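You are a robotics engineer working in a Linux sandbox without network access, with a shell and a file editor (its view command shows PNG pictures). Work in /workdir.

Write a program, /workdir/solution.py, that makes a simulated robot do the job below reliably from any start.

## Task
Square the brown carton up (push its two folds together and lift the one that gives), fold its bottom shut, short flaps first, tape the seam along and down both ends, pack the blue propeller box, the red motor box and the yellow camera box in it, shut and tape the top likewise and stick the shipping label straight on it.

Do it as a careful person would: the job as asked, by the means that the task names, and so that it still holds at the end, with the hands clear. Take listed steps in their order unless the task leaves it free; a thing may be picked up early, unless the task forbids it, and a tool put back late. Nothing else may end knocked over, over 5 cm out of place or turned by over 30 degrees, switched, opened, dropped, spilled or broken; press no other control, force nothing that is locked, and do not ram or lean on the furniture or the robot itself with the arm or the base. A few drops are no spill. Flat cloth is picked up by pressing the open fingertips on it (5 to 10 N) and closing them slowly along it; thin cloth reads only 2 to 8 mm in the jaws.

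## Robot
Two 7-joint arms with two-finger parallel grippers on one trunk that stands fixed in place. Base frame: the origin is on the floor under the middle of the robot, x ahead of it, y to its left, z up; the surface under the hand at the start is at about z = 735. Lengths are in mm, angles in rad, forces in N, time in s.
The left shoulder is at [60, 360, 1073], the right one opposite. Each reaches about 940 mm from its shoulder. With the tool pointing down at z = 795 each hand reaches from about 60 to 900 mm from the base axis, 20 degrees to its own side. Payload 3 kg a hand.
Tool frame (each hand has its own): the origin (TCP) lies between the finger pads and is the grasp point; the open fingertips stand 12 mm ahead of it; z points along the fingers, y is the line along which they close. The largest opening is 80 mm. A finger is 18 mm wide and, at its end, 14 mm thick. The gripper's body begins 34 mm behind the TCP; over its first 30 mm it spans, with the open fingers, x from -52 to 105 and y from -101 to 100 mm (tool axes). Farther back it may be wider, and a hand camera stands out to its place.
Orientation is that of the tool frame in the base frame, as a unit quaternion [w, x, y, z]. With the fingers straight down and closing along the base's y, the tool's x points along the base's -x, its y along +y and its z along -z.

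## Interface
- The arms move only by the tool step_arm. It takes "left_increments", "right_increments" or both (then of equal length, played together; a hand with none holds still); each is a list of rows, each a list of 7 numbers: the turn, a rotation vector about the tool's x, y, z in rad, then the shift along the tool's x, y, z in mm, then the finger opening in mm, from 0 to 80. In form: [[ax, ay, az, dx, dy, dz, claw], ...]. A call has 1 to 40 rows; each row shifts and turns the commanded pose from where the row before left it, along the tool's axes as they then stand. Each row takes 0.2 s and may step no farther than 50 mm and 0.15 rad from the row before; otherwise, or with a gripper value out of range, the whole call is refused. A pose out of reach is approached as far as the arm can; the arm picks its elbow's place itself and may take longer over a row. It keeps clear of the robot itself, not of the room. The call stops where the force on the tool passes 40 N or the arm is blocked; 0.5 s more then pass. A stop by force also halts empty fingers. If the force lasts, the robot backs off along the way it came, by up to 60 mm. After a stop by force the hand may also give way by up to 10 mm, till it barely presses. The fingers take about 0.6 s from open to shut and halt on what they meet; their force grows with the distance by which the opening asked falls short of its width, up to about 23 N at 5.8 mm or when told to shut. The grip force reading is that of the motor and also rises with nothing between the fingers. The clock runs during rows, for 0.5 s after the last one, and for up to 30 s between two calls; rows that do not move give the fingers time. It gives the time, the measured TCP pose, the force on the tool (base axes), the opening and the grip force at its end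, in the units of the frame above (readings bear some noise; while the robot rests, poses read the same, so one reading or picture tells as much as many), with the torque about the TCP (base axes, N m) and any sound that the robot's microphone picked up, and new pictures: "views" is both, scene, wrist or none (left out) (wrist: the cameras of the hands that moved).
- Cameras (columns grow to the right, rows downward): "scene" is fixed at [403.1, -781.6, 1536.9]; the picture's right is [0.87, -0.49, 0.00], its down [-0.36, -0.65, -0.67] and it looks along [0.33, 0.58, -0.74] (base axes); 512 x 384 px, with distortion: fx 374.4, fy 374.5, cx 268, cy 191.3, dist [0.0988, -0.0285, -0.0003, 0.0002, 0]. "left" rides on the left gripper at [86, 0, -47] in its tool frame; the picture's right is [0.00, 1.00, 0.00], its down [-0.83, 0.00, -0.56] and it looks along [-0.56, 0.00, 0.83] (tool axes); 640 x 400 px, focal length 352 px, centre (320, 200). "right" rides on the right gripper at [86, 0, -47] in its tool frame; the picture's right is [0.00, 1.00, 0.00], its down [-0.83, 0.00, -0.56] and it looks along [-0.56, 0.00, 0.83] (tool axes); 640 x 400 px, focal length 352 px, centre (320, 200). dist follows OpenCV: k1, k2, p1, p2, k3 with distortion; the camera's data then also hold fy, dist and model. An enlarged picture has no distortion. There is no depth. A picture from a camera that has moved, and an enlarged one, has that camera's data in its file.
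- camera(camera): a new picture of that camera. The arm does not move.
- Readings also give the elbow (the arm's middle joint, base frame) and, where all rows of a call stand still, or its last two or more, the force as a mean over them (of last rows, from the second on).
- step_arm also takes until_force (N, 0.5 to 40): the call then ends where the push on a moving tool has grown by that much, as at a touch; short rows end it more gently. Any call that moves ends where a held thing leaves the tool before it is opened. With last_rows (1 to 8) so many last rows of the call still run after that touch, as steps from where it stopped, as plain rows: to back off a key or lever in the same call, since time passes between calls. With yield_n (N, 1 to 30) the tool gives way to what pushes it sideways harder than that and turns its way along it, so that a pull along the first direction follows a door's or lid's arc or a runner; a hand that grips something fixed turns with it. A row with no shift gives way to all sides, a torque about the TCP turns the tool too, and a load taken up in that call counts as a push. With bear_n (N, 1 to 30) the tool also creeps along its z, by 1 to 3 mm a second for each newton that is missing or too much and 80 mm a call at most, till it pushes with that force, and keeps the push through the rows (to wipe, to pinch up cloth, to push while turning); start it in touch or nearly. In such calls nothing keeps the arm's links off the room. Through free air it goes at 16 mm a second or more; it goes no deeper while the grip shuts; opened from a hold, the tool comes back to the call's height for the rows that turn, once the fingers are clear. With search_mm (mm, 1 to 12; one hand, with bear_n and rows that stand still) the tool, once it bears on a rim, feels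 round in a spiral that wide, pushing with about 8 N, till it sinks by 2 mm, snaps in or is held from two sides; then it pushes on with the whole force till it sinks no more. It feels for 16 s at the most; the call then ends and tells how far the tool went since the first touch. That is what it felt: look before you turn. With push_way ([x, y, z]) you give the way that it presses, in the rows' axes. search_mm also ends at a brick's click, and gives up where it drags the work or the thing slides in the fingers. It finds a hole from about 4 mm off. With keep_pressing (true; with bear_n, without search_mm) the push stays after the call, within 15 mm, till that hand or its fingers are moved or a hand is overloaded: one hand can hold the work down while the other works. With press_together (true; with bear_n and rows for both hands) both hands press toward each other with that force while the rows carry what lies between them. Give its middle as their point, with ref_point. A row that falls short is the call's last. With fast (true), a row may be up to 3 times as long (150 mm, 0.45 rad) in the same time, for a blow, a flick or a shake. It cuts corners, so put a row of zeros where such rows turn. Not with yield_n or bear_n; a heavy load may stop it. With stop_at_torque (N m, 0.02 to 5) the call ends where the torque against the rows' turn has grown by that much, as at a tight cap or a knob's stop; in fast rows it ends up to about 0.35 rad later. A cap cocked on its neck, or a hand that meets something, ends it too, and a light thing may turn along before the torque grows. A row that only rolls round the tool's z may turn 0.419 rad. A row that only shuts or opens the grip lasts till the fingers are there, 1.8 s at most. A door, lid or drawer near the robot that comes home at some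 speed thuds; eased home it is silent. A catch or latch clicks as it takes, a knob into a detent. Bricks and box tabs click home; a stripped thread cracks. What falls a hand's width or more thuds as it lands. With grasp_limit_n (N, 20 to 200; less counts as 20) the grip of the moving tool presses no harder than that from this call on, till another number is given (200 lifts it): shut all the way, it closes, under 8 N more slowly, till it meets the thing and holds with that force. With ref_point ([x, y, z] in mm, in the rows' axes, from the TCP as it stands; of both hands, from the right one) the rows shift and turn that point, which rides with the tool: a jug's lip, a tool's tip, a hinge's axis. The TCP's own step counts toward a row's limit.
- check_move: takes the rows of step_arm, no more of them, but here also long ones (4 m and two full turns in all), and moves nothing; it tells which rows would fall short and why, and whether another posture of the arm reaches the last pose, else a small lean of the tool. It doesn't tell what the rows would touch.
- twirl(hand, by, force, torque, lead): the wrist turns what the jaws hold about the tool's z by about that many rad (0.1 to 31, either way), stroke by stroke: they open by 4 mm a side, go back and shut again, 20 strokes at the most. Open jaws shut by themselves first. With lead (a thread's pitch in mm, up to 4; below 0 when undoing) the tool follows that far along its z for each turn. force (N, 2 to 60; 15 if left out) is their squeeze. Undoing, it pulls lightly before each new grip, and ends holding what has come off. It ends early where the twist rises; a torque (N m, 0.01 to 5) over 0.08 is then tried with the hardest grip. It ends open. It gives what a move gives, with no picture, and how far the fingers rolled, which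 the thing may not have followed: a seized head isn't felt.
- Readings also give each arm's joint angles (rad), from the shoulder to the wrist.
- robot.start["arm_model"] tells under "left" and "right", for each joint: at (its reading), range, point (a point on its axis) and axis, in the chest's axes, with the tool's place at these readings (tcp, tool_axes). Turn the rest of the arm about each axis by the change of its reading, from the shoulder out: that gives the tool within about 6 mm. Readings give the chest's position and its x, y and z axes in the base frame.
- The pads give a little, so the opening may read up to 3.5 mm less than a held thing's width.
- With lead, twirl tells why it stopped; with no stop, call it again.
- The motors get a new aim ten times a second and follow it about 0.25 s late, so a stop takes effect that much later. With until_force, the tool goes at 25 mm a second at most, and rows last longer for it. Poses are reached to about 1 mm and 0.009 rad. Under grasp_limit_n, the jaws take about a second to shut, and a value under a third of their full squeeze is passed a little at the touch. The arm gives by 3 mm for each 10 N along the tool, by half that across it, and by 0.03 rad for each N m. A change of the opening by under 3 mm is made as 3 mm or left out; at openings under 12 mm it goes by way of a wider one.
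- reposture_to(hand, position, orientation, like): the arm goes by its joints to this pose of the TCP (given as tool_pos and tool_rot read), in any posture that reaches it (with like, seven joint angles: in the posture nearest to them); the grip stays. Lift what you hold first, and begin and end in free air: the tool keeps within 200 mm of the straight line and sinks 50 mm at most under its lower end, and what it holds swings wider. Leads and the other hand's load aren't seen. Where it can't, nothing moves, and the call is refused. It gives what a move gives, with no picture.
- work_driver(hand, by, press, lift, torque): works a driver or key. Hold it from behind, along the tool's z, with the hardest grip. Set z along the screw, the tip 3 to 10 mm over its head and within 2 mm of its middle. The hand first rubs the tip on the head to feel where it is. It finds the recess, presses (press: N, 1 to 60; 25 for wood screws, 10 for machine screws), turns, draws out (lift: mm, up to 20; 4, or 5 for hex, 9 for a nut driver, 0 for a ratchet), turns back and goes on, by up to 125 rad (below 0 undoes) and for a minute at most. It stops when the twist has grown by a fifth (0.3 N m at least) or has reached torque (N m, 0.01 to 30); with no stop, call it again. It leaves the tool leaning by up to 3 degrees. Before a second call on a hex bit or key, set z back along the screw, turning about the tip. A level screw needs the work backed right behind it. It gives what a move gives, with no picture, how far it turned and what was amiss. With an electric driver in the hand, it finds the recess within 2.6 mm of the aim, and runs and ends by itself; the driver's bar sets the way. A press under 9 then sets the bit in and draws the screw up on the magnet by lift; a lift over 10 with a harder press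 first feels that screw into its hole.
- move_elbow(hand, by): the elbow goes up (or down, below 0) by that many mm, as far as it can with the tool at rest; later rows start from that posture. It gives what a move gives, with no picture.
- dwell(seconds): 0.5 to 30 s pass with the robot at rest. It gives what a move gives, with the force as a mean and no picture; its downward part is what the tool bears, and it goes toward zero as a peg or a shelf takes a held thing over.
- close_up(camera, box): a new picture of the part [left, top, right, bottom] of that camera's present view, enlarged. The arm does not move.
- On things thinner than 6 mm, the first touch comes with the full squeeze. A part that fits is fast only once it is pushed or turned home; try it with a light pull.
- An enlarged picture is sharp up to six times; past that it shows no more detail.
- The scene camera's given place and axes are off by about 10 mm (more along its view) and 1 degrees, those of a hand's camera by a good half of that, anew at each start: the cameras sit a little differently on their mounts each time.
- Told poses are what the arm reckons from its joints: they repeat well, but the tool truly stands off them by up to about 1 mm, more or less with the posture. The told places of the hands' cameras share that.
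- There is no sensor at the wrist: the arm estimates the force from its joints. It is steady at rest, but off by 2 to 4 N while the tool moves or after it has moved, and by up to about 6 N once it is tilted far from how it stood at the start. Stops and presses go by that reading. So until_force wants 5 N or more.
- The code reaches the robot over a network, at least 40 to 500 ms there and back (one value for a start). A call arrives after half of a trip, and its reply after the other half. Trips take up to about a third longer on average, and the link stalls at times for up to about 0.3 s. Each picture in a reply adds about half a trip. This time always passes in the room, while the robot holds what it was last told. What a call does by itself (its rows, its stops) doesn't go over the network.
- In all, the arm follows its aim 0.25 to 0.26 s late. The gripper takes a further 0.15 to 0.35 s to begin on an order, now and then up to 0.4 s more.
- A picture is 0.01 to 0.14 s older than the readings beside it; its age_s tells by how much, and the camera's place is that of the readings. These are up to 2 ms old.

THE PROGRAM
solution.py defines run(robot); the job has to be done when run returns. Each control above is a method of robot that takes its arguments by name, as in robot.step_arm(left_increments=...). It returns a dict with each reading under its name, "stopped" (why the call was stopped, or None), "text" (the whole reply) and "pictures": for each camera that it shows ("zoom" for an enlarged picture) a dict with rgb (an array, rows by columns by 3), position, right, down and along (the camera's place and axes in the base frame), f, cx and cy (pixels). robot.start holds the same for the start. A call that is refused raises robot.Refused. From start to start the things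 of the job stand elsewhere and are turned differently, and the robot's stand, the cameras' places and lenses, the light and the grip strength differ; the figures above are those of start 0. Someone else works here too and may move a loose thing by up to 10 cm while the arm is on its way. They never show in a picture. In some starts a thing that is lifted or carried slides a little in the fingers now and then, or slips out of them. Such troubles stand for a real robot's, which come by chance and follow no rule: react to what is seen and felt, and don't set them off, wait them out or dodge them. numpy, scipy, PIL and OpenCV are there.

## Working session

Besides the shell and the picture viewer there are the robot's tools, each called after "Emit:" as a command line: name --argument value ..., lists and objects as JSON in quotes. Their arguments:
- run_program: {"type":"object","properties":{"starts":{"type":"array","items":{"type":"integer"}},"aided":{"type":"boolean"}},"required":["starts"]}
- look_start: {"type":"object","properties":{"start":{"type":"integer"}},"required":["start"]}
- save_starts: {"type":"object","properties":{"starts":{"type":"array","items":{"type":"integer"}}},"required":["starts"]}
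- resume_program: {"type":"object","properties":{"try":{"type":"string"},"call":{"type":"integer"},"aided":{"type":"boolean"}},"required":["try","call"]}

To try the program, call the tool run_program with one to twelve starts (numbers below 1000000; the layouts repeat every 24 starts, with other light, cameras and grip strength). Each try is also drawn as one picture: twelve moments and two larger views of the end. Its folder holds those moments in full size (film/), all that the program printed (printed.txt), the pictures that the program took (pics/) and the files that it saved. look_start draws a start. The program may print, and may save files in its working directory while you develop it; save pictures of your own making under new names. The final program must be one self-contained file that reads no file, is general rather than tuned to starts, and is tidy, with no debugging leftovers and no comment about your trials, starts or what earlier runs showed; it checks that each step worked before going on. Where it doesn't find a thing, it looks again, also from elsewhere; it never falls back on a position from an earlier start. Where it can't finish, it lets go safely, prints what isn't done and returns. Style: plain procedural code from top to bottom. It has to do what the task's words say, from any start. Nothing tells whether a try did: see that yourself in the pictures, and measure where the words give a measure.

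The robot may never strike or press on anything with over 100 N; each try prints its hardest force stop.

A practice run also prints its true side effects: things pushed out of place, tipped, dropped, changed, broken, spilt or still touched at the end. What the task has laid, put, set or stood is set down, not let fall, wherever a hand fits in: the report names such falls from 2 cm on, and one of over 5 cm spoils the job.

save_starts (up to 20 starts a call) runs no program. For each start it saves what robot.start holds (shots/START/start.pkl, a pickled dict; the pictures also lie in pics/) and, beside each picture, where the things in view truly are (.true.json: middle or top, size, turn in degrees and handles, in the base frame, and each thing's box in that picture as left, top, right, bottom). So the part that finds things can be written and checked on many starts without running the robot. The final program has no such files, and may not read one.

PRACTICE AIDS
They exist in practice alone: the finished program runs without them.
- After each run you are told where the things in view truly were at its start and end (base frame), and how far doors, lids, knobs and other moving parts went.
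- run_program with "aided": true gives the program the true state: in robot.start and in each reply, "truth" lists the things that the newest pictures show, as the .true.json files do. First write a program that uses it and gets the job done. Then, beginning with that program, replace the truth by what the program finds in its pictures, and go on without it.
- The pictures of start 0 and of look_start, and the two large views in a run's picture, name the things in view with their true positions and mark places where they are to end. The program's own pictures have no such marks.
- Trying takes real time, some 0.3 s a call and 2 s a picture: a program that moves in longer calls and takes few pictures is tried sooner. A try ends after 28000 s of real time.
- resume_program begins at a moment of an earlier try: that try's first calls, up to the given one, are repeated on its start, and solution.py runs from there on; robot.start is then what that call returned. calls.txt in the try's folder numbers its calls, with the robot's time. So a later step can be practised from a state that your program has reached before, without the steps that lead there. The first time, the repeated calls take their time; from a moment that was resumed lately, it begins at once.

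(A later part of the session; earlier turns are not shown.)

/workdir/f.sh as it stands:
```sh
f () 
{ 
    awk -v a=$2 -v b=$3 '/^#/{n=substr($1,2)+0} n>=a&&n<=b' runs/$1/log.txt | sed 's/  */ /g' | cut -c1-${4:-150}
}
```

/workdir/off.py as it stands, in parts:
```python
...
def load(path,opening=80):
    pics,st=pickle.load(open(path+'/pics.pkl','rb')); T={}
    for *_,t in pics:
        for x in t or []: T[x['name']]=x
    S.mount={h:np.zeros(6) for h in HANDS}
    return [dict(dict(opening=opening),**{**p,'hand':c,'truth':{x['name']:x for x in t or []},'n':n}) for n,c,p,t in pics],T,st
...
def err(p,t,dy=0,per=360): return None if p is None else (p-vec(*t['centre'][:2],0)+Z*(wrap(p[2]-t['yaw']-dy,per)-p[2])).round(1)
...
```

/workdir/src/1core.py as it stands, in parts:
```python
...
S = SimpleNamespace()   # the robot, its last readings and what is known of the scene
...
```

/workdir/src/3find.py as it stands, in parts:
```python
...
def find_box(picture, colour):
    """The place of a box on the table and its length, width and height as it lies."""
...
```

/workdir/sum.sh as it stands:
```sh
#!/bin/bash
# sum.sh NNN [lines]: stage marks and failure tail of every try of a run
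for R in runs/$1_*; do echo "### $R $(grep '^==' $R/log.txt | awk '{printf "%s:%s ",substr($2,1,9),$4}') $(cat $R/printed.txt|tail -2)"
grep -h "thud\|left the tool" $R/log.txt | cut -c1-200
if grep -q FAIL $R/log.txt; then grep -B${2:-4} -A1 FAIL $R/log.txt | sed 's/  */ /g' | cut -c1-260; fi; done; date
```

Emit:
run_program --starts '[1,2,3,5,12,15,7,11]' --aided true

```text
start 1: the program ran to its end; ended at 127 s after 45 calls; force stops 0; side effects: order camera is still touched; picture: runs/084_start1/film.png
truly, at the start (base frame, mm): brown carton middle [757.0, -221.0, 737.0], turned -87.0 degrees; blue propeller box middle [660.0, 210.0, 750.0], turned -57.0 degrees; brown carton inside top [712.0, -223.0, 823.0], turned -87.0 degrees; red motor box middle [752.0, 32.0, 752.0], turned -54.0 degrees; yellow camera box middle [621.0, -5.0, 752.0], turned -22.0 degrees; shipping label middle [793.0, 194.0, 810.0], turned -119.0 degrees; label feeder middle [815.0, 181.0, 772.0], turned -119.0 degrees; brown carton back bottom flap middle [671.0, -395.0, 747.0], turned to 0.0 degrees (shut 90.0, open 0.0); brown carton front bottom flap middle [663.0, -225.0, 737.0], turned to 0.0 degrees (shut 90.0, open 0.0); brown carton left bottom flap middle [665.0, -190.0, 744.0], turned to 0.0 degrees (shut 90.0, open 0.0); brown carton right bottom flap middle [676.0, -430.0, 740.0], turned to -0.0 degrees (shut 90.0, open 0.0); brown carton back wall middle [764.0, -391.0, 747.0], turned to 178.0 degrees (shut 90.0, open 0.0); brown carton left wall middle [755.0, -186.0, 744.0], turned to 2.0 degrees (shut 90.0, open 0.0)
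truly, at the end (base frame, mm): brown carton middle [757.0, -221.0, 737.0], turned -87.0 degrees; brown carton inside top [712.0, -223.0, 823.0], turned -87.0 degrees; red motor box middle [735.0, 350.0, 752.0], turned -179.0 degrees; yellow camera box middle [621.0, -5.0, 782.0], turned -22.0 degrees; shipping label middle [793.0, 194.0, 810.0], turned -119.0 degrees; brown carton left bottom flap middle [665.0, -190.0, 744.0], turned to 0.0 degrees (shut 90.0, open 0.0); brown carton left wall middle [755.0, -186.0, 744.0], turned to 2.0 degrees (shut 90.0, open 0.0); brown carton front bottom flap middle [663.0, -225.0, 737.0], turned to 0.0 degrees (shut 90.0, open 0.0); label feeder middle [815.0, 181.0, 772.0], turned -119.0 degrees; brown carton left top flap middle [845.0, -182.0, 744.0], turned to 0.0 degrees (shut 90.0, open 0.0); brown carton front top flap middle [850.0, -217.0, 737.0], turned to 0.0 degrees (shut 90.0, open 0.0); brown carton back bottom flap middle [671.0, -395.0, 747.0], turned to 0.0 degrees (shut 90.0, open 0.0); brown carton back wall middle [764.0, -391.0, 747.0], turned to 178.0 degrees (shut 90.0, open 0.0); red tape gun middle [777.0, -613.0, 764.0], turned -9.0 degrees
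truly, parts that move: brown carton back bottom flap turns from 90 (shut) to 0 (open) degrees: 0 at the start, 0 to 0 on the way, 0 at the end; brown carton front bottom flap turns from 90 (shut) to 0 (open) degrees: 0 at the start, 0 to 0 on the way, 0 at the end; brown carton left bottom flap turns from 90 (shut) to 0 (open) degrees: 0 at the start, 0 to 0 on the way, 0 at the end; brown carton right bottom flap turns from 90 (shut) to 0 (open) degrees: -0 at the start, -0 to -0 on the way, -0 at the end; brown carton back wall turns from 90 (shut) to 0 (open) degrees: 178 at the start, 178 to 178 on the way, 178 at the end; brown carton left wall turns from 90 (shut) to 0 (open) degrees: 2 at the start, 2 to 2 on the way, 2 at the end; brown carton back top flap turns from 90 (shut) to 0 (open) degrees: 0 at the start, 0 to 0 on the way, 0 at the end; brown carton front top flap turns from 90 (shut) to 0 (open) degrees: 0 at the start, 0 to 0 on the way, 0 at the end

start 2: the program ran to its end; ended at 416 s after 173 calls; force stops 0; side effects: order carton back bottom is still touched; order carton front bottom is still touched; order gun is still touched; picture: runs/084_start2/film.png
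truly, at the start (base frame, mm): brown carton middle [644.0, -67.0, 737.0], turned -102.0 degrees; blue propeller box middle [605.0, 216.0, 750.0], turned -162.0 degrees; brown carton inside top [600.0, -58.0, 823.0], turned -102.0 degrees; red motor box middle [745.0, 240.0, 752.0], turned 98.0 degrees; yellow camera box middle [720.0, 127.0, 752.0], turned -100.0 degrees; shipping label middle [827.0, 158.0, 810.0], turned -86.0 degrees; brown carton back wall middle [607.0, -233.0, 747.0], turned to 178.0 degrees (shut 90.0, open 0.0); brown carton back bottom flap middle [516.0, -213.0, 747.0], turned to 0.0 degrees (shut 90.0, open 0.0); brown carton right wall middle [600.0, -268.0, 740.0], turned to 2.0 degrees (shut 90.0, open 0.0); brown carton back top flap middle [699.0, -254.0, 747.0], turned to 0.0 degrees (shut 90.0, open 0.0); brown carton right bottom flap middle [512.0, -248.0, 740.0], turned to -0.0 degrees (shut 90.0, open 0.0); brown carton right top flap middle [687.0, -287.0, 740.0], turned to -0.0 degrees (shut 90.0, open 0.0); brown carton front bottom flap middle [552.0, -47.0, 737.0], turned to 0.0 degrees (shut 90.0, open 0.0); brown carton left wall middle [651.0, -33.0, 744.0], turned to 2.0 degrees (shut 90.0, open 0.0); brown carton front top flap middle [735.0, -88.0, 737.0], turned to 0.0 degrees (shut 90.0, open 0.0); brown carton left bottom flap middle [564.0, -14.0, 744.0], turned to 0.0 degrees (shut 90.0, open 0.0)
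truly, at the end (base frame, mm): brown carton middle [651.0, -191.0, 871.0], turned 30.0 degrees; blue propeller box middle [605.0, 216.0, 750.0], turned -162.0 degrees; brown carton inside top [608.0, -116.0, 916.0], turned 30.0 degrees; red motor box middle [741.0, 314.0, 752.0], turned 90.0 degrees; yellow camera box middle [606.0, 331.0, 752.0], turned -90.0 degrees; shipping label middle [827.0, 158.0, 810.0], turned -86.0 degrees; brown carton left bottom flap middle [543.0, -155.0, 918.0], turned to 90.0 degrees (shut 90.0, open 0.0); red tape gun middle [766.0, -29.0, 1095.0], turned 27.0 degrees; brown carton left wall middle [505.0, -175.0, 871.0], turned to 87.7 degrees (shut 90.0, open 0.0); brown carton front bottom flap middle [629.0, -153.0, 922.0], turned to 90.2 degrees (shut 90.0, open 0.0); brown carton back bottom flap middle [591.0, -75.0, 922.0], turned to 90.3 degrees (shut 90.0, open 0.0); brown carton back wall middle [570.0, -37.0, 871.0], turned to 92.3 degrees (shut 90.0, open 0.0); brown carton left top flap middle [505.0, -175.0, 781.0], turned to 0.0 degrees (shut 90.0, open 0.0); brown carton right bottom flap middle [678.0, -73.0, 918.0], turned to 90.0 degrees (shut 90.0, open 0.0); brown carton back top flap middle [570.0, -38.0, 778.0], turned to 0.5 degrees (shut 90.0, open 0.0); brown carton front top flap middle [650.0, -189.0, 778.0], turned to 2.0 degrees (shut 90.0, open 0.0)
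truly, parts that move: brown carton back wall turns from 90 (shut) to 0 (open) degrees: 178 at the start, 87.6 to 178 on the way, 92.3 at the end; brown carton back bottom flap turns from 90 (shut) to 0 (open) degrees: 0 at the start, -2.8 to 90.3 on the way, 90.3 at the end; brown carton right wall turns from 90 (shut) to 0 (open) degrees: 2 at the start, 2 to 92.4 on the way, 87.7 at the end; brown carton back top flap turns from 90 (shut) to 0 (open) degrees: 0 at the start, -1.1 to 2.9 on the way, 0.5 at the end; brown carton right bottom flap turns from 90 (shut) to 0 (open) degrees: -0 at the start, -0 to 169.2 on the way, 90 at the end; brown carton right top flap turns from 90 (shut) to 0 (open) degrees: -0 at the start, -0 to -0 on the way, -0 at the end; brown carton front bottom flap turns from 90 (shut) to 0 (open) degrees: 0 at the start, 0 to 90.3 on the way, 90.2 at the end; brown carton left wall turns from 90 (shut) to 0 (open) degrees: 2 at the start, 2 to 92.4 on the way, 87.7 at the end

start 3: the program ran to its end; ended at 935 s after 377 calls; force stops 0; side effects: none; picture: runs/084_start3/film.png
truly, at the start (base frame, mm): brown carton middle [714.0, -214.0, 737.0], turned -76.0 degrees; blue propeller box middle [715.0, 295.0, 750.0], turned -14.0 degrees; brown carton inside top [671.0, -225.0, 823.0], turned -76.0 degrees; red motor box middle [731.0, 94.0, 752.0], turned -92.0 degrees; yellow camera box middle [832.0, 205.0, 752.0], turned 123.0 degrees; shipping label middle [905.0, 75.0, 810.0], turned -80.0 degrees; brown carton back bottom flap middle [666.0, -402.0, 747.0], turned to 0.0 degrees (shut 90.0, open 0.0); brown carton front bottom flap middle [623.0, -238.0, 737.0], turned to 0.0 degrees (shut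 90.0, open 0.0); brown carton left bottom flap middle [618.0, -203.0, 744.0], turned to 0.0 degrees (shut 90.0, open 0.0); brown carton right bottom flap middle [678.0, -435.0, 740.0], turned to -0.0 degrees (shut 90.0, open 0.0); brown carton back wall middle [757.0, -379.0, 747.0], turned to 178.0 degrees (shut 90.0, open 0.0); brown carton left wall middle [705.0, -180.0, 744.0], turned to 2.0 degrees (shut 90.0, open 0.0); brown carton back top flap middle [847.0, -355.0, 747.0], turned to 0.0 degrees (shut 90.0, open 0.0); brown carton front top flap middle [805.0, -191.0, 737.0], turned to 0.0 degrees (shut 90.0, open 0.0); brown carton left top flap middle [793.0, -158.0, 744.0], turned to 0.0 degrees (shut 90.0, open 0.0)
truly, at the end (base frame, mm): brown carton middle [687.0, -197.0, 787.0], turned 173.0 degrees; shipping label middle [702.0, -67.0, 840.0], turned -98.0 degrees
truly, parts that move: brown carton back bottom flap turns from 90 (shut) to 0 (open) degrees: 0 at the start, -2.8 to 90.3 on the way, 90 at the end; brown carton front bottom flap turns from 90 (shut) to 0 (open) degrees: 0 at the start, 0 to 90.3 on the way, 90 at the end; brown carton left bottom flap turns from 90 (shut) to 0 (open) degrees: 0 at the start, 0 to 169.8 on the way, 89.7 at the end; brown carton right bottom flap turns from 90 (shut) to 0 (open) degrees: -0 at the start, -0 to 172 on the way, 89.7 at the end; brown carton back wall turns from 90 (shut) to 0 (open) degrees: 178 at the start, 88.6 to 178 on the way, 92.3 at the end; brown carton left wall turns from 90 (shut) to 0 (open) degrees: 2 at the start, 2 to 91.4 on the way, 87.7 at the end; brown carton back top flap turns from 90 (shut) to 0 (open) degrees: 0 at the start, -95.4 to 90.4 on the way, 90.2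 at the end; brown carton front top flap turns from 90 (shut) to 0 (open) degrees: 0 at the start, -96.5 to 90.4 on the way, 90.3 at the end

start 5: the program ran to its end; ended at 122 s after 42 calls; force stops 0; side effects: none; picture: runs/084_start5/film.png
truly, at the start (base frame, mm): brown carton middle [770.0, -228.0, 737.0], turned -95.0 degrees; blue propeller box middle [734.0, 2.0, 750.0], turned -73.0 degrees; brown carton inside top [725.0, -224.0, 823.0], turned -95.0 degrees; red motor box middle [630.0, 151.0, 752.0], turned -101.0 degrees; yellow camera box middle [588.0, 17.0, 752.0], turned 58.0 degrees; shipping label middle [846.0, 39.0, 810.0], turned -103.0 degrees; brown carton front bottom flap middle [676.0, -219.0, 737.0], turned to 0.0 degrees (shut 90.0, open 0.0); brown carton left bottom flap middle [684.0, -185.0, 744.0], turned to 0.0 degrees (shut 90.0, open 0.0); brown carton back bottom flap middle [660.0, -388.0, 747.0], turned to 0.0 degrees (shut 90.0, open 0.0); brown carton right bottom flap middle [661.0, -424.0, 740.0], turned to -0.0 degrees (shut 90.0, open 0.0); brown carton left wall middle [773.0, -193.0, 744.0], turned to 2.0 degrees (shut 90.0, open 0.0); brown carton back wall middle [754.0, -397.0, 747.0], turned to 178.0 degrees (shut 90.0, open 0.0)
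truly, at the end (base frame, mm): brown carton middle [770.0, -228.0, 737.0], turned -95.0 degrees; blue propeller box middle [700.0, 22.0, 750.0], turned -74.0 degrees; brown carton inside top [725.0, -224.0, 823.0], turned -95.0 degrees; shipping label middle [846.0, 39.0, 810.0], turned -103.0 degrees; label feeder middle [871.0, 33.0, 772.0], turned -103.0 degrees; brown carton left bottom flap middle [684.0, -185.0, 744.0], turned to 0.0 degrees (shut 90.0, open 0.0); brown carton left wall middle [773.0, -193.0, 744.0], turned to 2.0 degrees (shut 90.0, open 0.0); brown carton front bottom flap middle [676.0, -219.0, 737.0], turned to 0.0 degrees (shut 90.0, open 0.0); brown carton left top flap middle [863.0, -201.0, 744.0], turned to 0.0 degrees (shut 90.0, open 0.0); brown carton front top flap middle [863.0, -237.0, 737.0], turned to 0.0 degrees (shut 90.0, open 0.0); brown carton right bottom flap middle [661.0, -424.0, 740.0], turned to -0.0 degrees (shut 90.0, open 0.0); brown carton back bottom flap middle [660.0, -388.0, 747.0], turned to 0.0 degrees (shut 90.0, open 0.0); brown carton right wall middle [751.0, -432.0, 740.0], turned to 2.0 degrees (shut 90.0, open 0.0); brown carton back wall middle [754.0, -397.0, 747.0], turned to 178.0 degrees (shut 90.0, open 0.0)
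truly, parts that move: brown carton front bottom flap turns from 90 (shut) to 0 (open) degrees: 0 at the start, 0 to 0 on the way, 0 at the end; brown carton left bottom flap turns from 90 (shut) to 0 (open) degrees: 0 at the start, 0 to 0 on the way, 0 at the end; brown carton back bottom flap turns from 90 (shut) to 0 (open) degrees: 0 at the start, 0 to 0 on the way, 0 at the end; brown carton right bottom flap turns from 90 (shut) to 0 (open) degrees: -0 at the start, -0 to -0 on the way, -0 at the end; brown carton left wall turns from 90 (shut) to 0 (open) degrees: 2 at the start, 2 to 2 on the way, 2 at the end; brown carton back wall turns from 90 (shut) to 0 (open) degrees: 178 at the start, 178 to 178 on the way, 178 at the end; brown carton right wall turns from 90 (shut) to 0 (open) degrees: 2 at the start, 2 to 2 on the way, 2 at the end; brown carton back top flap turns from 90 (shut) to 0 (open) degrees: 0 at the start, 0 to 0 on the way, 0 at the end

start 12: the program ran to its end; ended at 917 s after 376 calls; force stops 1, the hardest at 40 N; side effects: order label is still touched; picture: runs/084_start12/film.png
truly, at the start (base frame, mm): blue propeller box middle [628.0, 103.0, 750.0], turned 33.0 degrees; brown carton inside top [608.0, -270.0, 823.0], turned -102.0 degrees; red motor box middle [564.0, 0.0, 752.0], turned 4.0 degrees; yellow camera box middle [672.0, -52.0, 752.0], turned -147.0 degrees; shipping label middle [809.0, -38.0, 810.0], turned -74.0 degrees; brown carton back bottom flap middle [525.0, -426.0, 747.0], turned to 0.0 degrees (shut 90.0, open 0.0); brown carton front bottom flap middle [560.0, -260.0, 737.0], turned to 0.0 degrees (shut 90.0, open 0.0); brown carton right bottom flap middle [521.0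, -462.0, 740.0], turned to -0.0 degrees (shut 90.0, open 0.0); brown carton back wall middle [616.0, -446.0, 747.0], turned to 178.0 degrees (shut 90.0, open 0.0); brown carton left bottom flap middle [571.0, -227.0, 744.0], turned to 0.0 degrees (shut 90.0, open 0.0); brown carton right wall middle [609.0, -480.0, 740.0], turned to 2.0 degrees (shut 90.0, open 0.0); brown carton left wall middle [659.0, -245.0, 744.0], turned to 2.0 degrees (shut 90.0, open 0.0); brown carton back top flap middle [708.0, -465.0, 747.0], turned to 0.0 degrees (shut 90.0, open 0.0); brown carton front top flap middle [744.0, -299.0, 737.0], turned to 0.0 degrees (shut 90.0, open 0.0); brown carton left top flap middle [747.0, -264.0, 744.0], turned to 0.0 degrees (shut 90.0, open 0.0); red tape gun middle [659.0, -662.0, 764.0], turned -2.0 degrees
truly, at the end (base frame, mm): brown carton middle [608.0, -323.0, 787.0], turned -174.0 degrees; shipping label middle [815.0, -38.0, 822.0], turned -74.0 degrees; label feeder middle [835.0, -32.0, 772.0], turned -73.0 degrees; brown carton left wall middle [717.0, -224.0, 787.0], turned to 87.7 degrees (shut 90.0, open 0.0); brown carton left top flap middle [674.0, -230.0, 832.0], turned to 92.4 degrees (shut 90.0, open 0.0); brown carton back wall middle [584.0, -150.0, 787.0], turned to 92.3 degrees (shut 90.0, open 0.0); brown carton back top flap middle [588.0, -193.0, 838.0], turned to 90.3 degrees (shut 90.0, open 0.0); brown carton front top flap middle [603.0, -280.0, 838.0], turned to 90.3 degrees (shut 90.0, open 0.0); brown carton right top flap middle [517.0, -243.0, 832.0], turned to 92.9 degrees (shut 90.0, open 0.0); brown carton right wall middle [475.0, -248.0, 787.0], turned to 87.7 degrees (shut 90.0, open 0.0); red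 tape gun middle [660.0, -662.0, 764.0], turned -2.0 degrees; leaflet middle [995.0, -392.0, 868.0], turned -90.0 degrees
truly, parts that move: brown carton back bottom flap turns from 90 (shut) to 0 (open) degrees: 0 at the start, -2.9 to 90.3 on the way, 90 at the end; brown carton front bottom flap turns from 90 (shut) to 0 (open) degrees: 0 at the start, 0 to 90.3 on the way, 90 at the end; brown carton right bottom flap turns from 90 (shut) to 0 (open) degrees: -0 at the start, -0 to 172 on the way, 89.7 at the end; brown carton back wall turns from 90 (shut) to 0 (open) degrees: 178 at the start, 88.2 to 178 on the way, 92.3 at the end; brown carton left bottom flap turns from 90 (shut) to 0 (open) degrees: 0 at the start, 0 to 166.5 on the way, 89.7 at the end; brown carton right wall turns from 90 (shut) to 0 (open) degrees: 2 at the start, 2 to 91.9 on the way, 87.7 at the end; brown carton left wall turns from 90 (shut) to 0 (open) degrees: 2 at the start, 2 to 91.9 on the way, 87.7 at the end; brown carton back top flap turns from 90 (shut) to 0 (open) degrees: 0 at the start, -96.1 to 90.4 on the way, 90.3 at the end

start 15: the program ran to its end; ended at 116 s after 57 calls; force stops 1, the hardest at 40 N; side effects: order carton right is still touched; order carton back is still touched; order carton left is still touched; picture: runs/084_start15/film.png
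truly, at the start (base frame, mm): brown carton middle [755.0, -220.0, 737.0], turned -90.0 degrees; blue propeller box middle [728.0, 207.0, 750.0], turned 57.0 degrees; brown carton inside top [710.0, -220.0, 823.0], turned -90.0 degrees; red motor box middle [734.0, -30.0, 752.0], turned 20.0 degrees; yellow camera box middle [643.0, -22.0, 752.0], turned -180.0 degrees; shipping label middle [855.0, 35.0, 810.0], turned -90.0 degrees; brown carton back bottom flap middle [661.0, -390.0, 747.0], turned to 0.0 degrees (shut 90.0, open 0.0); brown carton right bottom flap middle [665.0, -425.0, 740.0], turned to -0.0 degrees (shut 90.0, open 0.0); brown carton front bottom flap middle [661.0, -220.0, 737.0], turned to 0.0 degrees (shut 90.0, open 0.0); brown carton left bottom flap middle [665.0, -185.0, 744.0], turned to 0.0 degrees (shut 90.0, open 0.0); brown carton back wall middle [755.0, -390.0, 747.0], turned to 178.0 degrees (shut 90.0, open 0.0); brown carton left wall middle [755.0, -185.0, 744.0], turned to 2.0 degrees (shut 90.0, open 0.0); brown carton back top flap middle [849.0, -390.0, 747.0], turned to 0.0 degrees (shut 90.0, open 0.0)
truly, at the end (base frame, mm): blue propeller box middle [728.0, 207.0, 750.0], turned 57.0 degrees; brown carton inside top [600.0, -134.0, 824.0], turned -90.0 degrees; red motor box middle [614.0, 150.0, 752.0], turned 90.0 degrees; yellow camera box middle [629.0, 270.0, 752.0], turned 89.0 degrees; shipping label middle [855.0, 35.0, 810.0], turned -90.0 degrees; brown carton back wall middle [644.0, -239.0, 875.0], turned to 128.3 degrees (shut 90.0, open 0.0); brown carton left wall middle [645.0, -65.0, 807.0], turned to 51.7 degrees (shut 90.0, open 0.0); brown carton left top flap middle [735.0, -65.0, 807.0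], turned to 0.0 degrees (shut 90.0, open 0.0); brown carton right bottom flap middle [554.0, -308.0, 806.0], turned to -0.0 degrees (shut 90.0, open 0.0); brown carton left bottom flap middle [555.0, -65.0, 807.0], turned to 0.0 degrees (shut 90.0, open 0.0); brown carton back top flap middle [738.0, -239.0, 875.0], turned to 0.0 degrees (shut 90.0, open 0.0); brown carton back bottom flap middle [551.0, -238.0, 875.0], turned to 0.0 degrees (shut 90.0, open 0.0); brown carton front top flap middle [739.0, -135.0, 737.0], turned to 0.1 degrees (shut 90.0, open 0.0); brown carton front bottom flap middle [551.0, -134.0, 737.0], turned to 0.1 degrees (shut 90.0, open 0.0); label feeder middle [881.0, 35.0, 772.0], turned -90.0 degrees; red tape gun middle [769.0, -638.0, 764.0], turned 5.0 degrees
truly, parts that move: brown carton back bottom flap turns from 90 (shut) to 0 (open) degrees: 0 at the start, 0 to 0 on the way, 0 at the end; brown carton right bottom flap turns from 90 (shut) to 0 (open) degrees: -0 at the start, -0 to -0 on the way, -0 at the end; brown carton front bottom flap turns from 90 (shut) to 0 (open) degrees: 0 at the start, 0 to 0.1 on the way, 0.1 at the end; brown carton left bottom flap turns from 90 (shut) to 0 (open) degrees: 0 at the start, 0 to 0 on the way, 0 at the end; brown carton back wall turns from 90 (shut) to 0 (open) degrees: 178 at the start, 128.3 to 178 on the way, 128.3 at the end; brown carton left wall turns from 90 (shut) to 0 (open) degrees: 2 at the start, 2 to 51.7 on the way, 51.7 at the end; brown carton back top flap turns from 90 (shut) to 0 (open) degrees: 0 at the start, 0 to 0 on the way, 0 at the end; brown carton front top flap turns from 90 (shut) to 0 (open) degrees: 0 at the start, 0 to 0.1 on the way, 0.1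 at the end

start 7: the program ran to its end; ended at 989 s after 414 calls; force stops 0; side effects: order label is still touched; picture: runs/084_start7/film.png
truly, at the start (base frame, mm): brown carton middle [761.0, -243.0, 737.0], turned -94.0 degrees; blue propeller box middle [628.0, 91.0, 750.0], turned 17.0 degrees; brown carton inside top [716.0, -239.0, 823.0], turned -94.0 degrees; red motor box middle [591.0, -53.0, 752.0], turned -67.0 degrees; yellow camera box middle [647.0, 246.0, 752.0], turned -56.0 degrees; shipping label middle [820.0, 94.0, 810.0], turned -98.0 degrees; brown carton front bottom flap middle [667.0, -235.0, 737.0], turned to 0.0 degrees (shut 90.0, open 0.0); brown carton left bottom flap middle [674.0, -201.0, 744.0], turned to 0.0 degrees (shut 90.0, open 0.0); brown carton back bottom flap middle [654.0, -405.0, 747.0], turned to 0.0 degrees (shut 90.0, open 0.0); brown carton right bottom flap middle [655.0, -440.0, 740.0], turned to -0.0 degrees (shut 90.0, open 0.0); brown carton left wall middle [763.0, -208.0, 744.0], turned to 2.0 degrees (shut 90.0, open 0.0); brown carton back wall middle [748.0, -412.0, 747.0], turned to 178.0 degrees (shut 90.0, open 0.0); label feeder middle [846.0, 90.0, 772.0], turned -98.0 degrees
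truly, at the end (base frame, mm): brown carton middle [727.0, -196.0, 787.0], turned -162.0 degrees; shipping label middle [763.0, 286.0, 1075.0], turned -70.0 degrees; brown carton front top flap middle [714.0, -155.0, 838.0], turned to 90.3 degrees (shut 90.0, open 0.0); brown carton right top flap middle [622.0, -137.0, 832.0], turned to 92.9 degrees (shut 90.0, open 0.0); brown carton back top flap middle [680.0, -74.0, 838.0], turned to 90.2 degrees (shut 90.0, open 0.0); brown carton left top flap middle [773.0, -91.0, 832.0], turned to 92.3 degrees (shut 90.0, open 0.0); brown carton right wall middle [581.0, -152.0, 787.0], turned to 87.7 degrees (shut 90.0, open 0.0); label feeder middle [846.0, 90.0, 772.0], turned -98.0 degrees; brown carton left wall middle [813.0, -76.0, 787.0], turned to 87.7 degrees (shut 90.0, open 0.0); brown carton back wall middle [667.0, -33.0, 787.0], turned to 92.3 degrees (shut 90.0, open 0.0); leaflet middle [1045.0, -344.0, 868.0], turned -101.0 degrees
truly, parts that move: brown carton front bottom flap turns from 90 (shut) to 0 (open) degrees: 0 at the start, 0 to 90.3 on the way, 90 at the end; brown carton left bottom flap turns from 90 (shut) to 0 (open) degrees: 0 at the start, 0 to 172 on the way, 89.7 at the end; brown carton back bottom flap turns from 90 (shut) to 0 (open) degrees: 0 at the start, -2.7 to 90.3 on the way, 90 at the end; brown carton right bottom flap turns from 90 (shut) to 0 (open) degrees: -0 at the start, -0 to 167.1 on the way, 89.7 at the end; brown carton left wall turns from 90 (shut) to 0 (open) degrees: 2 at the start, 2 to 92.2 on the way, 87.7 at the end; brown carton back wall turns from 90 (shut) to 0 (open) degrees: 178 at the start, 87.8 to 178 on the way, 92.3 at the end; brown carton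 back top flap turns from 90 (shut) to 0 (open) degrees: 0 at the start, -94.8 to 90.4 on the way, 90.2 at the end; brown carton front top flap turns from 90 (shut) to 0 (open) degrees: 0 at the start, -96.5 to 90.4 on the way, 90.3 at the end

start 11: the program ran to its end; ended at 754 s after 273 calls; force stops 0; side effects: order props is still touched; picture: runs/084_start11/film.png
truly, at the start (base frame, mm): brown carton middle [768.0, -254.0, 737.0], turned -116.0 degrees; blue propeller box middle [788.0, 166.0, 750.0], turned 133.0 degrees; brown carton inside top [728.0, -234.0, 823.0], turned -116.0 degrees; red motor box middle [738.0, -37.0, 752.0], turned -7.0 degrees; yellow camera box middle [629.0, 122.0, 752.0], turned 58.0 degrees; shipping label middle [875.0, -15.0, 810.0], turned -113.0 degrees; brown carton back bottom flap middle [609.0, -365.0, 747.0], turned to 0.0 degrees (shut 90.0, open 0.0); brown carton right bottom flap middle [597.0, -398.0, 740.0], turned to -0.0 degrees (shut 90.0, open 0.0); brown carton front bottom flap middle [684.0, -212.0, 737.0], turned to 0.0 degrees (shut 90.0, open 0.0); brown carton left bottom flap middle [703.0, -182.0, 744.0], turned to 0.0 degrees (shut 90.0, open 0.0); brown carton back wall middle [693.0, -406.0, 747.0], turned to 178.0 degrees (shut 90.0, open 0.0); brown carton left wall middle [784.0, -222.0, 744.0], turned to 2.0 degrees (shut 90.0, open 0.0); brown carton back top flap middle [778.0, -448.0, 747.0], turned to 0.0 degrees (shut 90.0, open 0.0); label feeder middle [899.0, -26.0, 772.0], turned -113.0 degrees
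truly, at the end (base frame, mm): brown carton middle [595.0, -237.0, 787.0], turned 155.0 degrees; blue propeller box middle [769.0, 210.0, 1017.0], turned 66.0 degrees; red motor box middle [745.0, 155.0, 752.0], turned 0.0 degrees; yellow camera box middle [629.0, 260.0, 752.0], turned 90.0 degrees; shipping label middle [875.0, -15.0, 810.0], turned -113.0 degrees; brown carton front top flap middle [582.0, -266.0, 866.0], turned to -48.8 degrees (shut 90.0, open 0.0); brown carton back top flap middle [675.0, -47.0, 867.0], turned to -48.3 degrees (shut 90.0, open 0.0); label feeder middle [899.0, -26.0, 772.0], turned -113.0 degrees; brown carton back wall middle [662.0, -77.0, 787.0], turned to 92.3 degrees (shut 90.0, open 0.0); brown carton left top flap middle [739.0, -208.0, 877.0], turned to 0.0 degrees (shut 90.0, open 0.0)
truly, parts that move: brown carton back bottom flap turns from 90 (shut) to 0 (open) degrees: 0 at the start, -2.8 to 90.3 on the way, 90 at the end; brown carton right bottom flap turns from 90 (shut) to 0 (open) degrees: -0 at the start, -0 to 165.8 on the way, 89.9 at the end; brown carton front bottom flap turns from 90 (shut) to 0 (open) degrees: 0 at the start, 0 to 90.3 on the way, 90.1 at the end; brown carton left bottom flap turns from 90 (shut) to 0 (open) degrees: 0 at the start, 0 to 172 on the way, 89.9 at the end; brown carton back wall turns from 90 (shut) to 0 (open) degrees: 178 at the start, 88 to 178 on the way, 92.3 at the end; brown carton left wall turns from 90 (shut) to 0 (open) degrees: 2 at the start, 2 to 92 on the way, 87.7 at the end; brown carton back top flap turns from 90 (shut) to 0 (open) degrees: 0 at the start, -95.7 to 2.6 on the way, -48.3 at the end; brown carton front top flap turns from 90 (shut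) to 0 (open) degrees: 0 at the start, -96 to 1.7 on the way, -48.8 at the end
```

```bash
cd /workdir; ./sum.sh 084 7
```

```text
### runs/084_start1 survey:10  
#36 l(717,350,796) e(-1,0,-1) F(0,-1,0) g59 
#37 l(717,350,856) e(-1,0,-2) F(1,1,0) g59 
#39 l(622,-6,897) e(0,-1,0) F(0,0,0) g65 
#41 l(622,-5,813) e(1,-1,1) F(-1,0,2) g65 
#42 l(622,-5,767) e(1,-1,0) F(-1,0,0) g65 
#43 l(622,-5,767) e(1,-1,0) F(-1,0,0) g44 
#44 l(622,-6,798) e(1,-1,1) F(-1,0,0) g44 
FAIL Trouble('there is no room to put the yellow box aside') [('clear_the_table', 868), ('put_aside', 849), ('parking_spot', 813)]
 q [ 0.54 0.75 0.04 1.71 -0.04 0.69 0.22] [ 0.26 -0.23 -0.56 2.23 -0.13 1.11 -0.23]
### runs/084_start11 survey:10 clear_the:51 square_ca:77 fold_bott:111 tape_bott:209 open_top:242  
#131 r(834,-639,916) e(7,-522,-140) F(-1,2,1) g0 stopped in row 5 (right hand): the held thing left the tool; the commanded pose is now the 
 look q0.73 n1 (628,-153,-24) err (-1,0,0)
#267 r(520,-520,1090) e(0,0,0) F(1,3,3) g80 
#268 l(633,-143,966) e(0,-1,1) F(0,1,1) g39 
#269 l(636,-141,785) e(3,2,21) F(1,-1,1) g39 stopped in row 25 (left hand): the force on the tool changed by as much as was asked; the 
#270 l(631,-144,986) e(-2,-2,1) F(1,0,-2) g39 
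#271 l(792,258,986) e(-2,-3,1) F(-1,0,-1) g39 
#272 l(793,262,985) e(0,2,0) F(-1,-1,-1) g39 
FAIL Trouble('the blue box does not go into the carton') [('pack_boxes', 1361), ('pack', 1349)]
 q [ 0.18 0.77 -0.16 1.13 0.35 1.35 1.1 ] [-0.21 -0.2 -0.12 2.24 -0.02 1.09 -0.33]
### runs/084_start12 survey:10 clear_the:48 square_ca:75 fold_bott:109 tape_bott:160 open_top:197 pack_boxe:254 fold_top:286 tape_top:340  
 look q0.74 n1 (595,-237,6) err (-1,-1,0)
#370 r(521,-521,1090) e(1,-1,0) F(1,-1,-2) g80 
#371 l(420,300,1090) e(0,0,0) F(-1,-1,1) g40 
#372 l(667,-78,1016) e(247,-378,-74) F(1,2,0) g40 
#373 l(730,-60,826) e(1,1,0) F(0,1,0) g40 
#374 l(765,-50,824) e(1,0,-2) F(0,1,0) g40 
#375 l(764,-53,834) e(0,-2,8) F(0,2,1) g0 stopped in row 1 (left hand): the force on the tool passed its limit at 40 N (the readings 
FAIL Trouble('a move was stopped: stopped in row 1 (left hand): the force on the tool passed its limit at 40 N (the readings are from after the stop); the commanded pose is now the measured one') [('stick_label', 1468), ('take_label', 1424), ('grip', 158), ('g
 q [ 0.64 1.01 -0.06 1.27 -1.26 0.62 0.31] [ 0.24 -0.23 -0.55 2.24 -0.13 1.1 -0.24]
### runs/084_start15 survey:10 clear_the:39  
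#50 l(645,6,770) e(1,0,0) F(-1,0,1) g50 r(641,-398,780) e(-1,0,1) F(0,-1,2) g80 
#51 r(642,-399,778) e(0,0,0) F(0,-1,0) g80 
#52 l(645,7,749) e(0,1,-1) F(-2,0,0) g50 r(643,-398,758) e(0,0,-1) F(0,-1,1) g80 
#53 l(647,-7,749) e(3,14,-1) F(-4,28,7) g50 r(643,-386,758) e(1,-14,0) F(-1,-28,0) g80 
#54 l(647,-7,749) e(3,13,-1) F(-4,28,6) g50 r(643,-385,770) e(0,-13,0) F(1,-25,2) g80 
#55 l(646,-5,749) e(1,6,-1) F(-1,11,2) g50 r(642,-376,809) e(0,-5,-1) F(1,-12,0) g80 
#56 l(646,-3,750) e(2,-35,0) F(-2,2,1) g50 r(644,-320,889) e(1,-108,-26) F(0,-4,-1) g80 stopped in row 19 (left hand): the force on the tool passed its limit at 40 N (the reading 
FAIL Trouble('a move was stopped: stopped in row 19 (left hand): the force on the tool passed its limit at 40 N (the readings are from after the stop); the commanded pose is now the measured one') [('square_carton', 1484), ('square_up', 925), ('move', 147)]
 q [ 0.48 0.9 0.08 1.58 -0.08 0.66 -0.98] [ 0.46 0.4 -0.42 2.08 0.37 0.72 -0.2 ]
### runs/084_start2 survey:10 clear_the:45 square_ca:70 fold_bott:103  
#165 r(539,-520,999) e(0,-1,0) F(0,0,1) g80 
#167 r(667,-544,810) e(1,-1,1) F(1,1,2) g60 
#168 r(666,-543,809) e(0,0,0) F(2,-1,1) g60 
#169 r(665,-543,764) e(-1,0,0) F(2,-1,4) g60 
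#170 r(665,-543,764) e(-1,0,0) F(0,-1,4) g22 M-0.08 gf28 
#171 r(665,-543,804) e(-1,0,0) F(1,0,-3) g22 M-0.04 gf27 
#172 r(745,-39,1132) e(-3,-15,77) F(0,-1,-7) g22 M-0.07 gf27 
FAIL OutOfReach('a pose is out of reach') [('tape_bottom', 1495), ('tape', 1223), ('tape_seam', 1144), ('go', 153), ('move', 148)]
 q [ 0.92 0.6 -0.13 1.57 0.09 0.98 1.32] [ 0.21 1.11 -0.2 0.5 1.4 1.91 1.27]
### runs/084_start3 survey:10 clear_the:37 square_ca:70 fold_bott:103 tape_bott:158 open_top:190 pack_boxe:244 fold_top:278 tape_top:333 stick_lab:374 hands_cle:377  
#258 l(539,-74,814) e(1,0,1) F(0,1,0) g15 r(747,-179,812) e(0,-1,-1) F(2,-1,0) g15 stopped in row 3 (left hand): the held thing left the tool; the commanded pose is now the  
### runs/084_start5 survey:10  
#28 l(658,4,975) e(0,1,0) F(1,0,1) g80 
#30 l(700,23,892) e(0,1,0) F(1,-1,0) g60 
#32 l(698,30,893) e(1,1,1) F(0,-2,0) g60 
#34 l(699,23,892) e(0,1,0) F(-1,-2,1) g60 
#36 l(699,30,892) e(1,1,0) F(-1,-1,0) g60 
#38 l(699,24,892) e(0,1,0) F(0,-2,1) g60 
#40 l(698,30,892) e(0,1,0) F(-1,-1,2) g60 
FAIL Trouble('the blue box could not be picked up') [('clear_the_table', 868), ('put_aside', 845), ('take_box', 766)]
 q [ 0.3 0.63 0.19 1.74 -0.24 0.52 -0.67] [ 0.38 -0.25 -0.67 2.23 -0.17 1.12 -0.2 ]
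### runs/084_start7 survey:10 clear_the:56 square_ca:81 fold_bott:114 tape_bott:167 open_top:203 pack_boxe:257 fold_top:289 tape_top:370  
#28 l(705,25,791) e(0,0,-1) F(1,0,-2) g20 stopped in row 2 (left hand): the held thing left the tool; the commanded pose is now the  
#268 l(521,-73,814) e(1,2,1) F(4,-2,-4) g15 r(734,-172,812) e(1,-2,-1) F(-2,0,1) g14 stopped in row 3 (left hand): the held thing left the tool; the commanded pose is now the  
#309 r(662,-650,916) e(-127,-543,-60) F(0,-2,-1) g0 stopped in row 5 (right hand): the held thing left the tool; the commanded pose is now the 
#396 l(610,-97,971) e(-1,1,1) F(1,0,-4) g43 r(734,-245,914) e(0,-1,0) F(2,-1,0) g0  heard: thud
#401 l(684,93,1023) e(0,0,0) F(2,2,-4) g80 
#403 l(709,171,1024) e(0,0,1) F(1,-1,-3) g80 
#405 l(774,220,1024) e(0,-1,1) F(1,0,-2) g80 
#406 l(774,221,1023) e(0,1,1) F(1,1,-4) g80 
#408 l(615,94,1093) e(0,0,0) F(1,-1,-3) g80 
#410 l(653,211,1093) e(0,0,0) F(0,0,-4) g80 
#412 l(750,286,1093) e(0,1,0) F(2,1,-3) g80 
FAIL Trouble('the label was not found') [('stick_label', 1464), ('look_for_label', 1394), ('seek', 627)]
 q [-0.57 0.49 0.77 1.53 -0.12 1.12 -1.05] [ 0.23 0.33 -0.26 1.6 0.33 1.33 -2.02]
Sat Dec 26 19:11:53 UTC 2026
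```

```bash
cd /workdir && . f.sh; echo S1; f 084_start1 10 45 130 | grep -v '^#.* r(' | head -50; echo S5; f 084_start5 10 30 160
```

```text
S1
#12 l(660,211,893) e(0,0,1) F(1,1,-1) g60 
#14 l(664,206,894) e(0,0,2) F(0,1,0) g60 
#15 l(664,206,891) e(0,0,-1) F(0,1,0) g60 
#17 l(665,204,806) e(0,0,-1) F(2,0,-1) g60 
#18 l(665,203,762) e(0,-1,0) F(1,-1,2) g60 
#19 l(666,203,762) e(0,-1,0) F(1,0,1) g39 
#20 l(666,204,791) e(0,0,-1) F(0,1,0) g38 
#21 l(630,296,781) e(0,-1,-1) F(1,-1,-3) g38 
#22 l(630,296,762) e(0,0,-1) F(1,0,-2) g38 
#23 l(630,296,762) e(0,0,-1) F(1,0,-2) g54 
#24 l(629,296,791) e(0,0,-1) F(1,0,0) g54 
#25 l(629,296,852) e(0,-1,-1) F(0,0,0) g54 
#27 l(763,17,897) e(0,0,0) F(1,1,0) g65 
#29 l(763,17,812) e(1,-1,0) F(0,0,0) g65 
#30 l(763,17,767) e(1,-1,0) F(0,-1,1) g65 
#31 l(763,17,767) e(1,-1,0) F(0,-1,1) g46 
#32 l(763,18,797) e(0,0,0) F(1,0,-3) g46 
#33 l(717,349,786) e(-1,-1,-1) F(0,0,-1) g45 
#34 l(717,350,769) e(0,0,1) F(-3,1,5) g45 
#35 l(717,350,769) e(0,0,1) F(-1,0,0) g59 
#36 l(717,350,796) e(-1,0,-1) F(0,-1,0) g59 
#37 l(717,350,856) e(-1,0,-2) F(1,1,0) g59 
#39 l(622,-6,897) e(0,-1,0) F(0,0,0) g65 
#41 l(622,-5,813) e(1,-1,1) F(-1,0,2) g65 
#42 l(622,-5,767) e(1,-1,0) F(-1,0,0) g65 
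#43 l(622,-5,767) e(1,-1,0) F(-1,0,0) g44 
#44 l(622,-6,798) e(1,-1,1) F(-1,0,0) g44 
FAIL Trouble('there is no room to put the yellow box aside') [('clear_the_table', 868), ('put_aside', 849), ('parking_spot', 813)]
 q [ 0.54 0.75 0.04 1.71 -0.04 0.69 0.22] [ 0.26 -0.23 -0.56 2.23 -0.13 1.11 -0.23]
 snap s01
 T
S5
#11 r(519,-521,1091) e(-1,-1,1) F(0,-1,1) g80 
#12 l(589,17,896) e(0,1,-1) F(1,-2,-1) g65 
#14 l(589,18,812) e(1,0,0) F(0,-1,2) g65 
#15 l(588,18,767) e(0,0,0) F(0,-2,2) g65 
#16 l(588,18,767) e(0,0,0) F(-1,0,0) g44 
#17 l(588,18,797) e(0,1,0) F(-1,-2,-1) g44 
#18 l(579,276,788) e(0,1,1) F(0,0,0) g44 
#19 l(579,275,768) e(0,0,0) F(0,1,0) g44 
#20 l(579,275,768) e(0,0,0) F(0,0,1) g59 
#21 l(579,276,797) e(0,1,0) F(0,-1,0) g59 
#22 l(579,275,858) e(1,0,0) F(2,-1,0) g59 
#24 l(659,2,975) e(0,0,0) F(0,0,0) g80 
#26 l(736,2,799) e(0,0,0) F(-1,-1,1) g0 
#27 l(702,21,799) e(0,0,0) F(1,-1,1) g0 
#28 l(658,4,975) e(0,1,0) F(1,0,1) g80 
#30 l(700,23,892) e(0,1,0) F(1,-1,0) g60 
```

```bash
cd /workdir && cat off.py lay.py | head -120; cat sub.py
```

```text
import glob,pickle,time,sys
for f in sorted(glob.glob('/workdir/src/[1-9]*.py')): exec(open(f).read())
np.set_printoptions(suppress=True,precision=2,linewidth=200)
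def load(path,opening=80):
    pics,st=pickle.load(open(path+'/pics.pkl','rb')); T={}
    for *_,t in pics:
        for x in t or []: T[x['name']]=x
    S.mount={h:np.zeros(6) for h in HANDS}
    return [dict(dict(opening=opening),**{**p,'hand':c,'truth':{x['name']:x for x in t or []},'n':n}) for n,c,p,t in pics],T,st
def show(ims,cols=3,sc=1,out='v/a.png'):
    ims=list(ims)+[0*ims[0]]*(-len(ims)%cols)
    cv2.imwrite(out,cv2.resize(np.vstack([np.hstack(ims[i:i+cols]) for i in range(0,len(ims),cols)]),None,fx=sc,fy=sc,interpolation=cv2.INTER_AREA)[...,::-1])
def draw(p,edges,place,im=None,col=(0,255,0)):
    im=p['rgb'].copy() if im is None else im
    for e in edges:
        a,b=project(p,placed(vec(*place)[None],np.array(e[:2]))[0]); cv2.line(im,tuple((a*16).astype(int)),tuple((b*16).astype(int)),col,1,cv2.LINE_AA,4)
    return im
def err(p,t,dy=0,per=360): return None if p is None else (p-vec(*t['centre'][:2],0)+Z*(wrap(p[2]-t['yaw']-dy,per)-p[2])).round(1)
def ortho(p,place,z,xr,yr,res=.4,st=20):
    xs,ys=np.arange(*xr,res),np.arange(yr[1],yr[0],-res); G=grid(xs,ys,z).swapaxes(0,1); W=placed(vec(*place)[None],G.reshape(-1,3))[0].reshape(G.shape)
    o=sample(p['rgb'],project(p,W)).copy(); g=o.copy()
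    if st:
        for v in range(-600,600,st): cv2.line(g,(int((v-xs[0])/res),0),(int((v-xs[0])/res),3000),(0,255,0) if v else (0,0,255)); cv2.line(g,(0,int((ys[0]-v)/res)),(3000,int((ys[0]-v)/res)),(0,255,0) if v else (0,0,255))
    return cv2.addWeighted(o,.7,g,.3,0)
import json,glob,pickle
for s in range(24):
    T={}
    for f in glob.glob(f'shots/{s}/pics/*.true.json'):
        d=json.load(open(f))
        for t in (d if isinstance(d,list) else d.get('things',d)): T[t['name']]=t
    def q(n):
        t=T.get(n); return '%4d %4d %4d|'%(t['centre'][0],t['centre'][1],t['yaw']) if t else '      -       |'
    sc=pickle.load(open(f'shots/{s}/start.pkl','rb'))['pictures']['scene']['position']
    print('%2d'%s,*[q(n) for n in('brown carton','red tape gun','shipping label','blue propeller box','red motor box','yellow camera box')],[int(v) for v in sc])
def sub(f,*pairs):
    f='/workdir/src/'+f; s=open(f).read()
    for a,b in pairs:
        assert s.count(a)==1,(f,a,s.count(a)); s=s.replace(a,b)
    open(f,'w').write(s)
def redef(f,name,new):
    import re
    f='/workdir/src/'+f; s=open(f).read()
    m=re.search(r'^def %s\(.*?(?=^\S|\Z)'%name,s.replace('\n)','\n '),re.S|re.M); assert m,name
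    tail=m.group(0)[len(m.group(0).rstrip('\n')):]
    open(f,'w').write(s[:m.start()]+new.strip('\n')+(tail if new.strip() else '')+s[m.end():])
```

```bash
cd /workdir && python3 lay.py; cat > t1.py <<'E'
from off import *
for run in ('084_start5','084_start1'):
    P,T,st=load('runs/'+run); vars(S).update(st); print(run,'edge',S.edge,'end',S.end,'parking',S.parking,'label',S.label,'lying',S.lying,'standing',S.standing,S.upright)
    for p in P[6:]:
        o=[]
        for c,nm in(('blue','blue propeller box'),('red','red motor box'),('yellow','yellow camera box')):
            if nm in p['truth']:
                f=find_box(p,c); o.append((c,f and (err(f[0],p['truth'][nm],0,180),f[1]),S.q))
        print(p['n'],p['hand'],o)
E
python3 t1.py
```

```text
 0  684 -241  -96|       -       |  878    0 -126|  612  -20 -173|  739  -19 -115|  750  112 -165| [403, -781, 1536]
 1  757 -221  -87|       -       |  793  194 -119|  660  210  -57|  752   32  -54|  621   -5  -22| [355, -838, 1898]
 2  644  -67 -102|       -       |  827  158  -86|  605  216 -162|  745  240   98|  720  127 -100| [215, -747, 1843]
 3  714 -214  -76|       -       |  905   75  -80|  715  295  -14|  731   94  -92|  832  205  123| [-183, -1063, 1963]
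 4  668  -87  -97|       -       |  889  118  -64|  633  307   -3|  739  189   23|  583  119   40| [527, 591, 1567]
 5  770 -228  -95|       -       |  846   39 -103|  734    2  -73|  630  151 -101|  588   17   58| [503, -774, 1529]
 6  662 -179  -77|  703 -563    7|  797   54  -66|  734  244   18|  624  128   19|  570   34   71| [318, -1049, 1628]
 7  761 -243  -94|       -       |  820   94  -98|  628   91   17|  591  -53  -67|  647  246  -56| [106, -685, 1928]
 8  705  -70  -90|  719 -488    5|  805  185  -90|  747  333   92|  651  280 -178|  554  326  -17| [428, 784, 1394]
 9  673 -100  -67|       -       |  831   68 -101|  635  159 -178|  725   86 -168|  760  256 -148| [184, 449, 1909]
10  644 -124  -97|  738 -514    6|  790   82  -96|  600  280  -41|  602   73  123|  514   61 -106| [103, 897, 1503]
11  768 -254 -116|       -       |  875  -15 -113|  788  166  133|  738  -37   -7|  629  122   58| [466, -649, 1624]
12       -       |  659 -662   -2|  809  -38  -74|  628  103   33|  564    0    4|  672  -52 -147| [-17, -647, 1494]
13  655 -108  -82|       -       |  839  268 -115|  729  350   99|  688  127 -167|  629  311  160| [486, 757, 1906]
14  670 -109  -82|  816 -506    9|  869  242  -99|  717  350  -14|  773  227 -104|  685   93   79| [448, 856, 1673]
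15  755 -220  -90|       -       |  855   35  -90|  728  207   57|  734  -30   20|  643  -22 -180| [537, 402, 1654]
16  706 -152  -94|       -       |  834  176  -93|  648  326  -60|  661  101  -20|  586   23  173| [242, -667, 1405]
17  748 -165  -95|       -       |  857   89  -90|  729  311  167|  659  141  101|  725   28   15| [382, -1179, 2078]
18  624 -235  -91|       -       |  836   65  -76|  755  -64    5|  724  120   85|  632   44   -6| [-82, -863, 1565]
19  684 -137 -121|       -       |  752  120  -97|  490   69   89|  598  295 -165|  572  103 -160| [339, -770, 1362]
20  589 -142  -81|       -       |  814   70 -107|  582  205  156|  574   67   17|  587  319   66| [338, -625, 1592]
21  655 -220  -90|       -       |  755   35  -90|  566  212 -164|  514   53  -21|  568  -56  165| [214, -693, 1531]
22  705 -220  -90|       -       |  805   35  -90|  623  155  154|  572  -21   67|  694  -42  152| [489, -652, 1650]
23  618 -203  -72|       -       |  824   45  -87|  586  126 -121|  646  248 -165|  632  -15 -123| [550, -737, 1584]
084_start5 edge 508.79999999999995 end 348.0 parking 85.0 label [846.52  39.68 -12.47] lying [ 593.8 -135.     0. ] standing [ 634. -140.   16.] [ 628. -120.  -24.]
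13 left [('blue', (array([  9.1, -26.8,   0.1]), (140, 40, 30)), [0.87, 0.78, 0.52]), ('yellow', (array([0.2, 0.3, 0.9]), (60, 45, 35)), [0.96])]
23 left [('blue', None, [0.96]), ('red', (array([-0.3, -0. ,  0.5]), (85, 45, 35)), [0.95]), ('yellow', (array([0.1, 0.4, 0.6]), (60, 45, 35)), [0.98])]
25 left [('blue', (array([-0.3,  0.9,  0.2]), (140, 40, 30)), [0.94]), ('red', (array([-1.2,  0.8,  0.3]), (85, 45, 35)), [0.98]), ('yellow', None, [0.98])]
29 left [('blue', (array([-0. , -0. ,  0.6]), (140, 40, 30)), [0.95]), ('red', (array([-1.3,  0.5,  0.7]), (85, 45, 35)), [0.97]), ('yellow', None, [0.97])]
31 left [('blue', (array([  7.8, -27.7,   0.5]), (140, 40, 30)), [0.89]), ('yellow', None, [0.89])]
33 left [('blue', (array([-0.4,  0.4,  0.4]), (140, 40, 30)), [0.99]), ('yellow', None, [0.99])]
35 left [('blue', (array([  8.2, -27.4,   0.5]), (140, 40, 30)), [0.89]), ('yellow', None, [0.89])]
37 left [('blue', (array([-0.7,  1. ,  0.1]), (140, 40, 30)), [0.98]), ('yellow', None, [0.98])]
39 left [('blue', (array([  8.1, -27.7,   0.4]), (140, 40, 30)), [0.87, 0.74, 0.22]), ('yellow', None, [0.87, 0.74, 0.22])]
41 left [('blue', (array([-0.4,  0.7,  0.4]), (140, 40, 30)), [0.98]), ('yellow', None, [0.98])]
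084_start1 edge 559.6 end 397.0 parking 85.0 label [794.28 193.93 -29.08] lying [ 644.6 -135.     0. ] standing [ 670. -140.    8.] [ 644.6 -120.   -24. ]
13 left [('blue', (array([ 23.3, -34.1,  -0.1]), (140, 40, 30)), [0.85, 0.63, 0.25]), ('red', (array([ 0.4, -0.9, -0. ]), (85, 45, 35)), [0.97]), ('yellow', (array([ 0.2, -0.4, -0.2]), (60, 45, 35)), [0.95])]
16 left [('blue', (array([ 25.4, -36.6,   0.3]), (140, 40, 30)), [0.85, 0.58, 0.25]), ('red', (array([ 1.4, -0.8, -0.1]), (85, 45, 35)), [0.96]), ('yellow', (array([ 0.3, -0.2,  0.4]), (60, 45, 35)), [0.96])]
26 left [('blue', (array([  0.2, -27.7,   0.6]), (140, 40, 30)), [0.92]), ('red', None, [0.53, 0.49, 0.25]), ('yellow', None, [0.53, 0.49, 0.25])]
28 left [('blue', None, [0.53, 0.49, 0.25]), ('red', (array([ 0.4, -0.2,  0.1]), (85, 45, 35)), [0.99]), ('yellow', None, [0.99])]
38 left [('blue', (array([-0.7,  0.6,  0.3]), (140, 40, 30)), [0.95]), ('red', (array([ 0.7,  0.4, -0.6]), (85, 45, 35)), [0.99])]
40 left [('blue', None, [0.99]), ('yellow', (array([0.4, 0.5, 0.1]), (60, 45, 35)), [0.97])]
```

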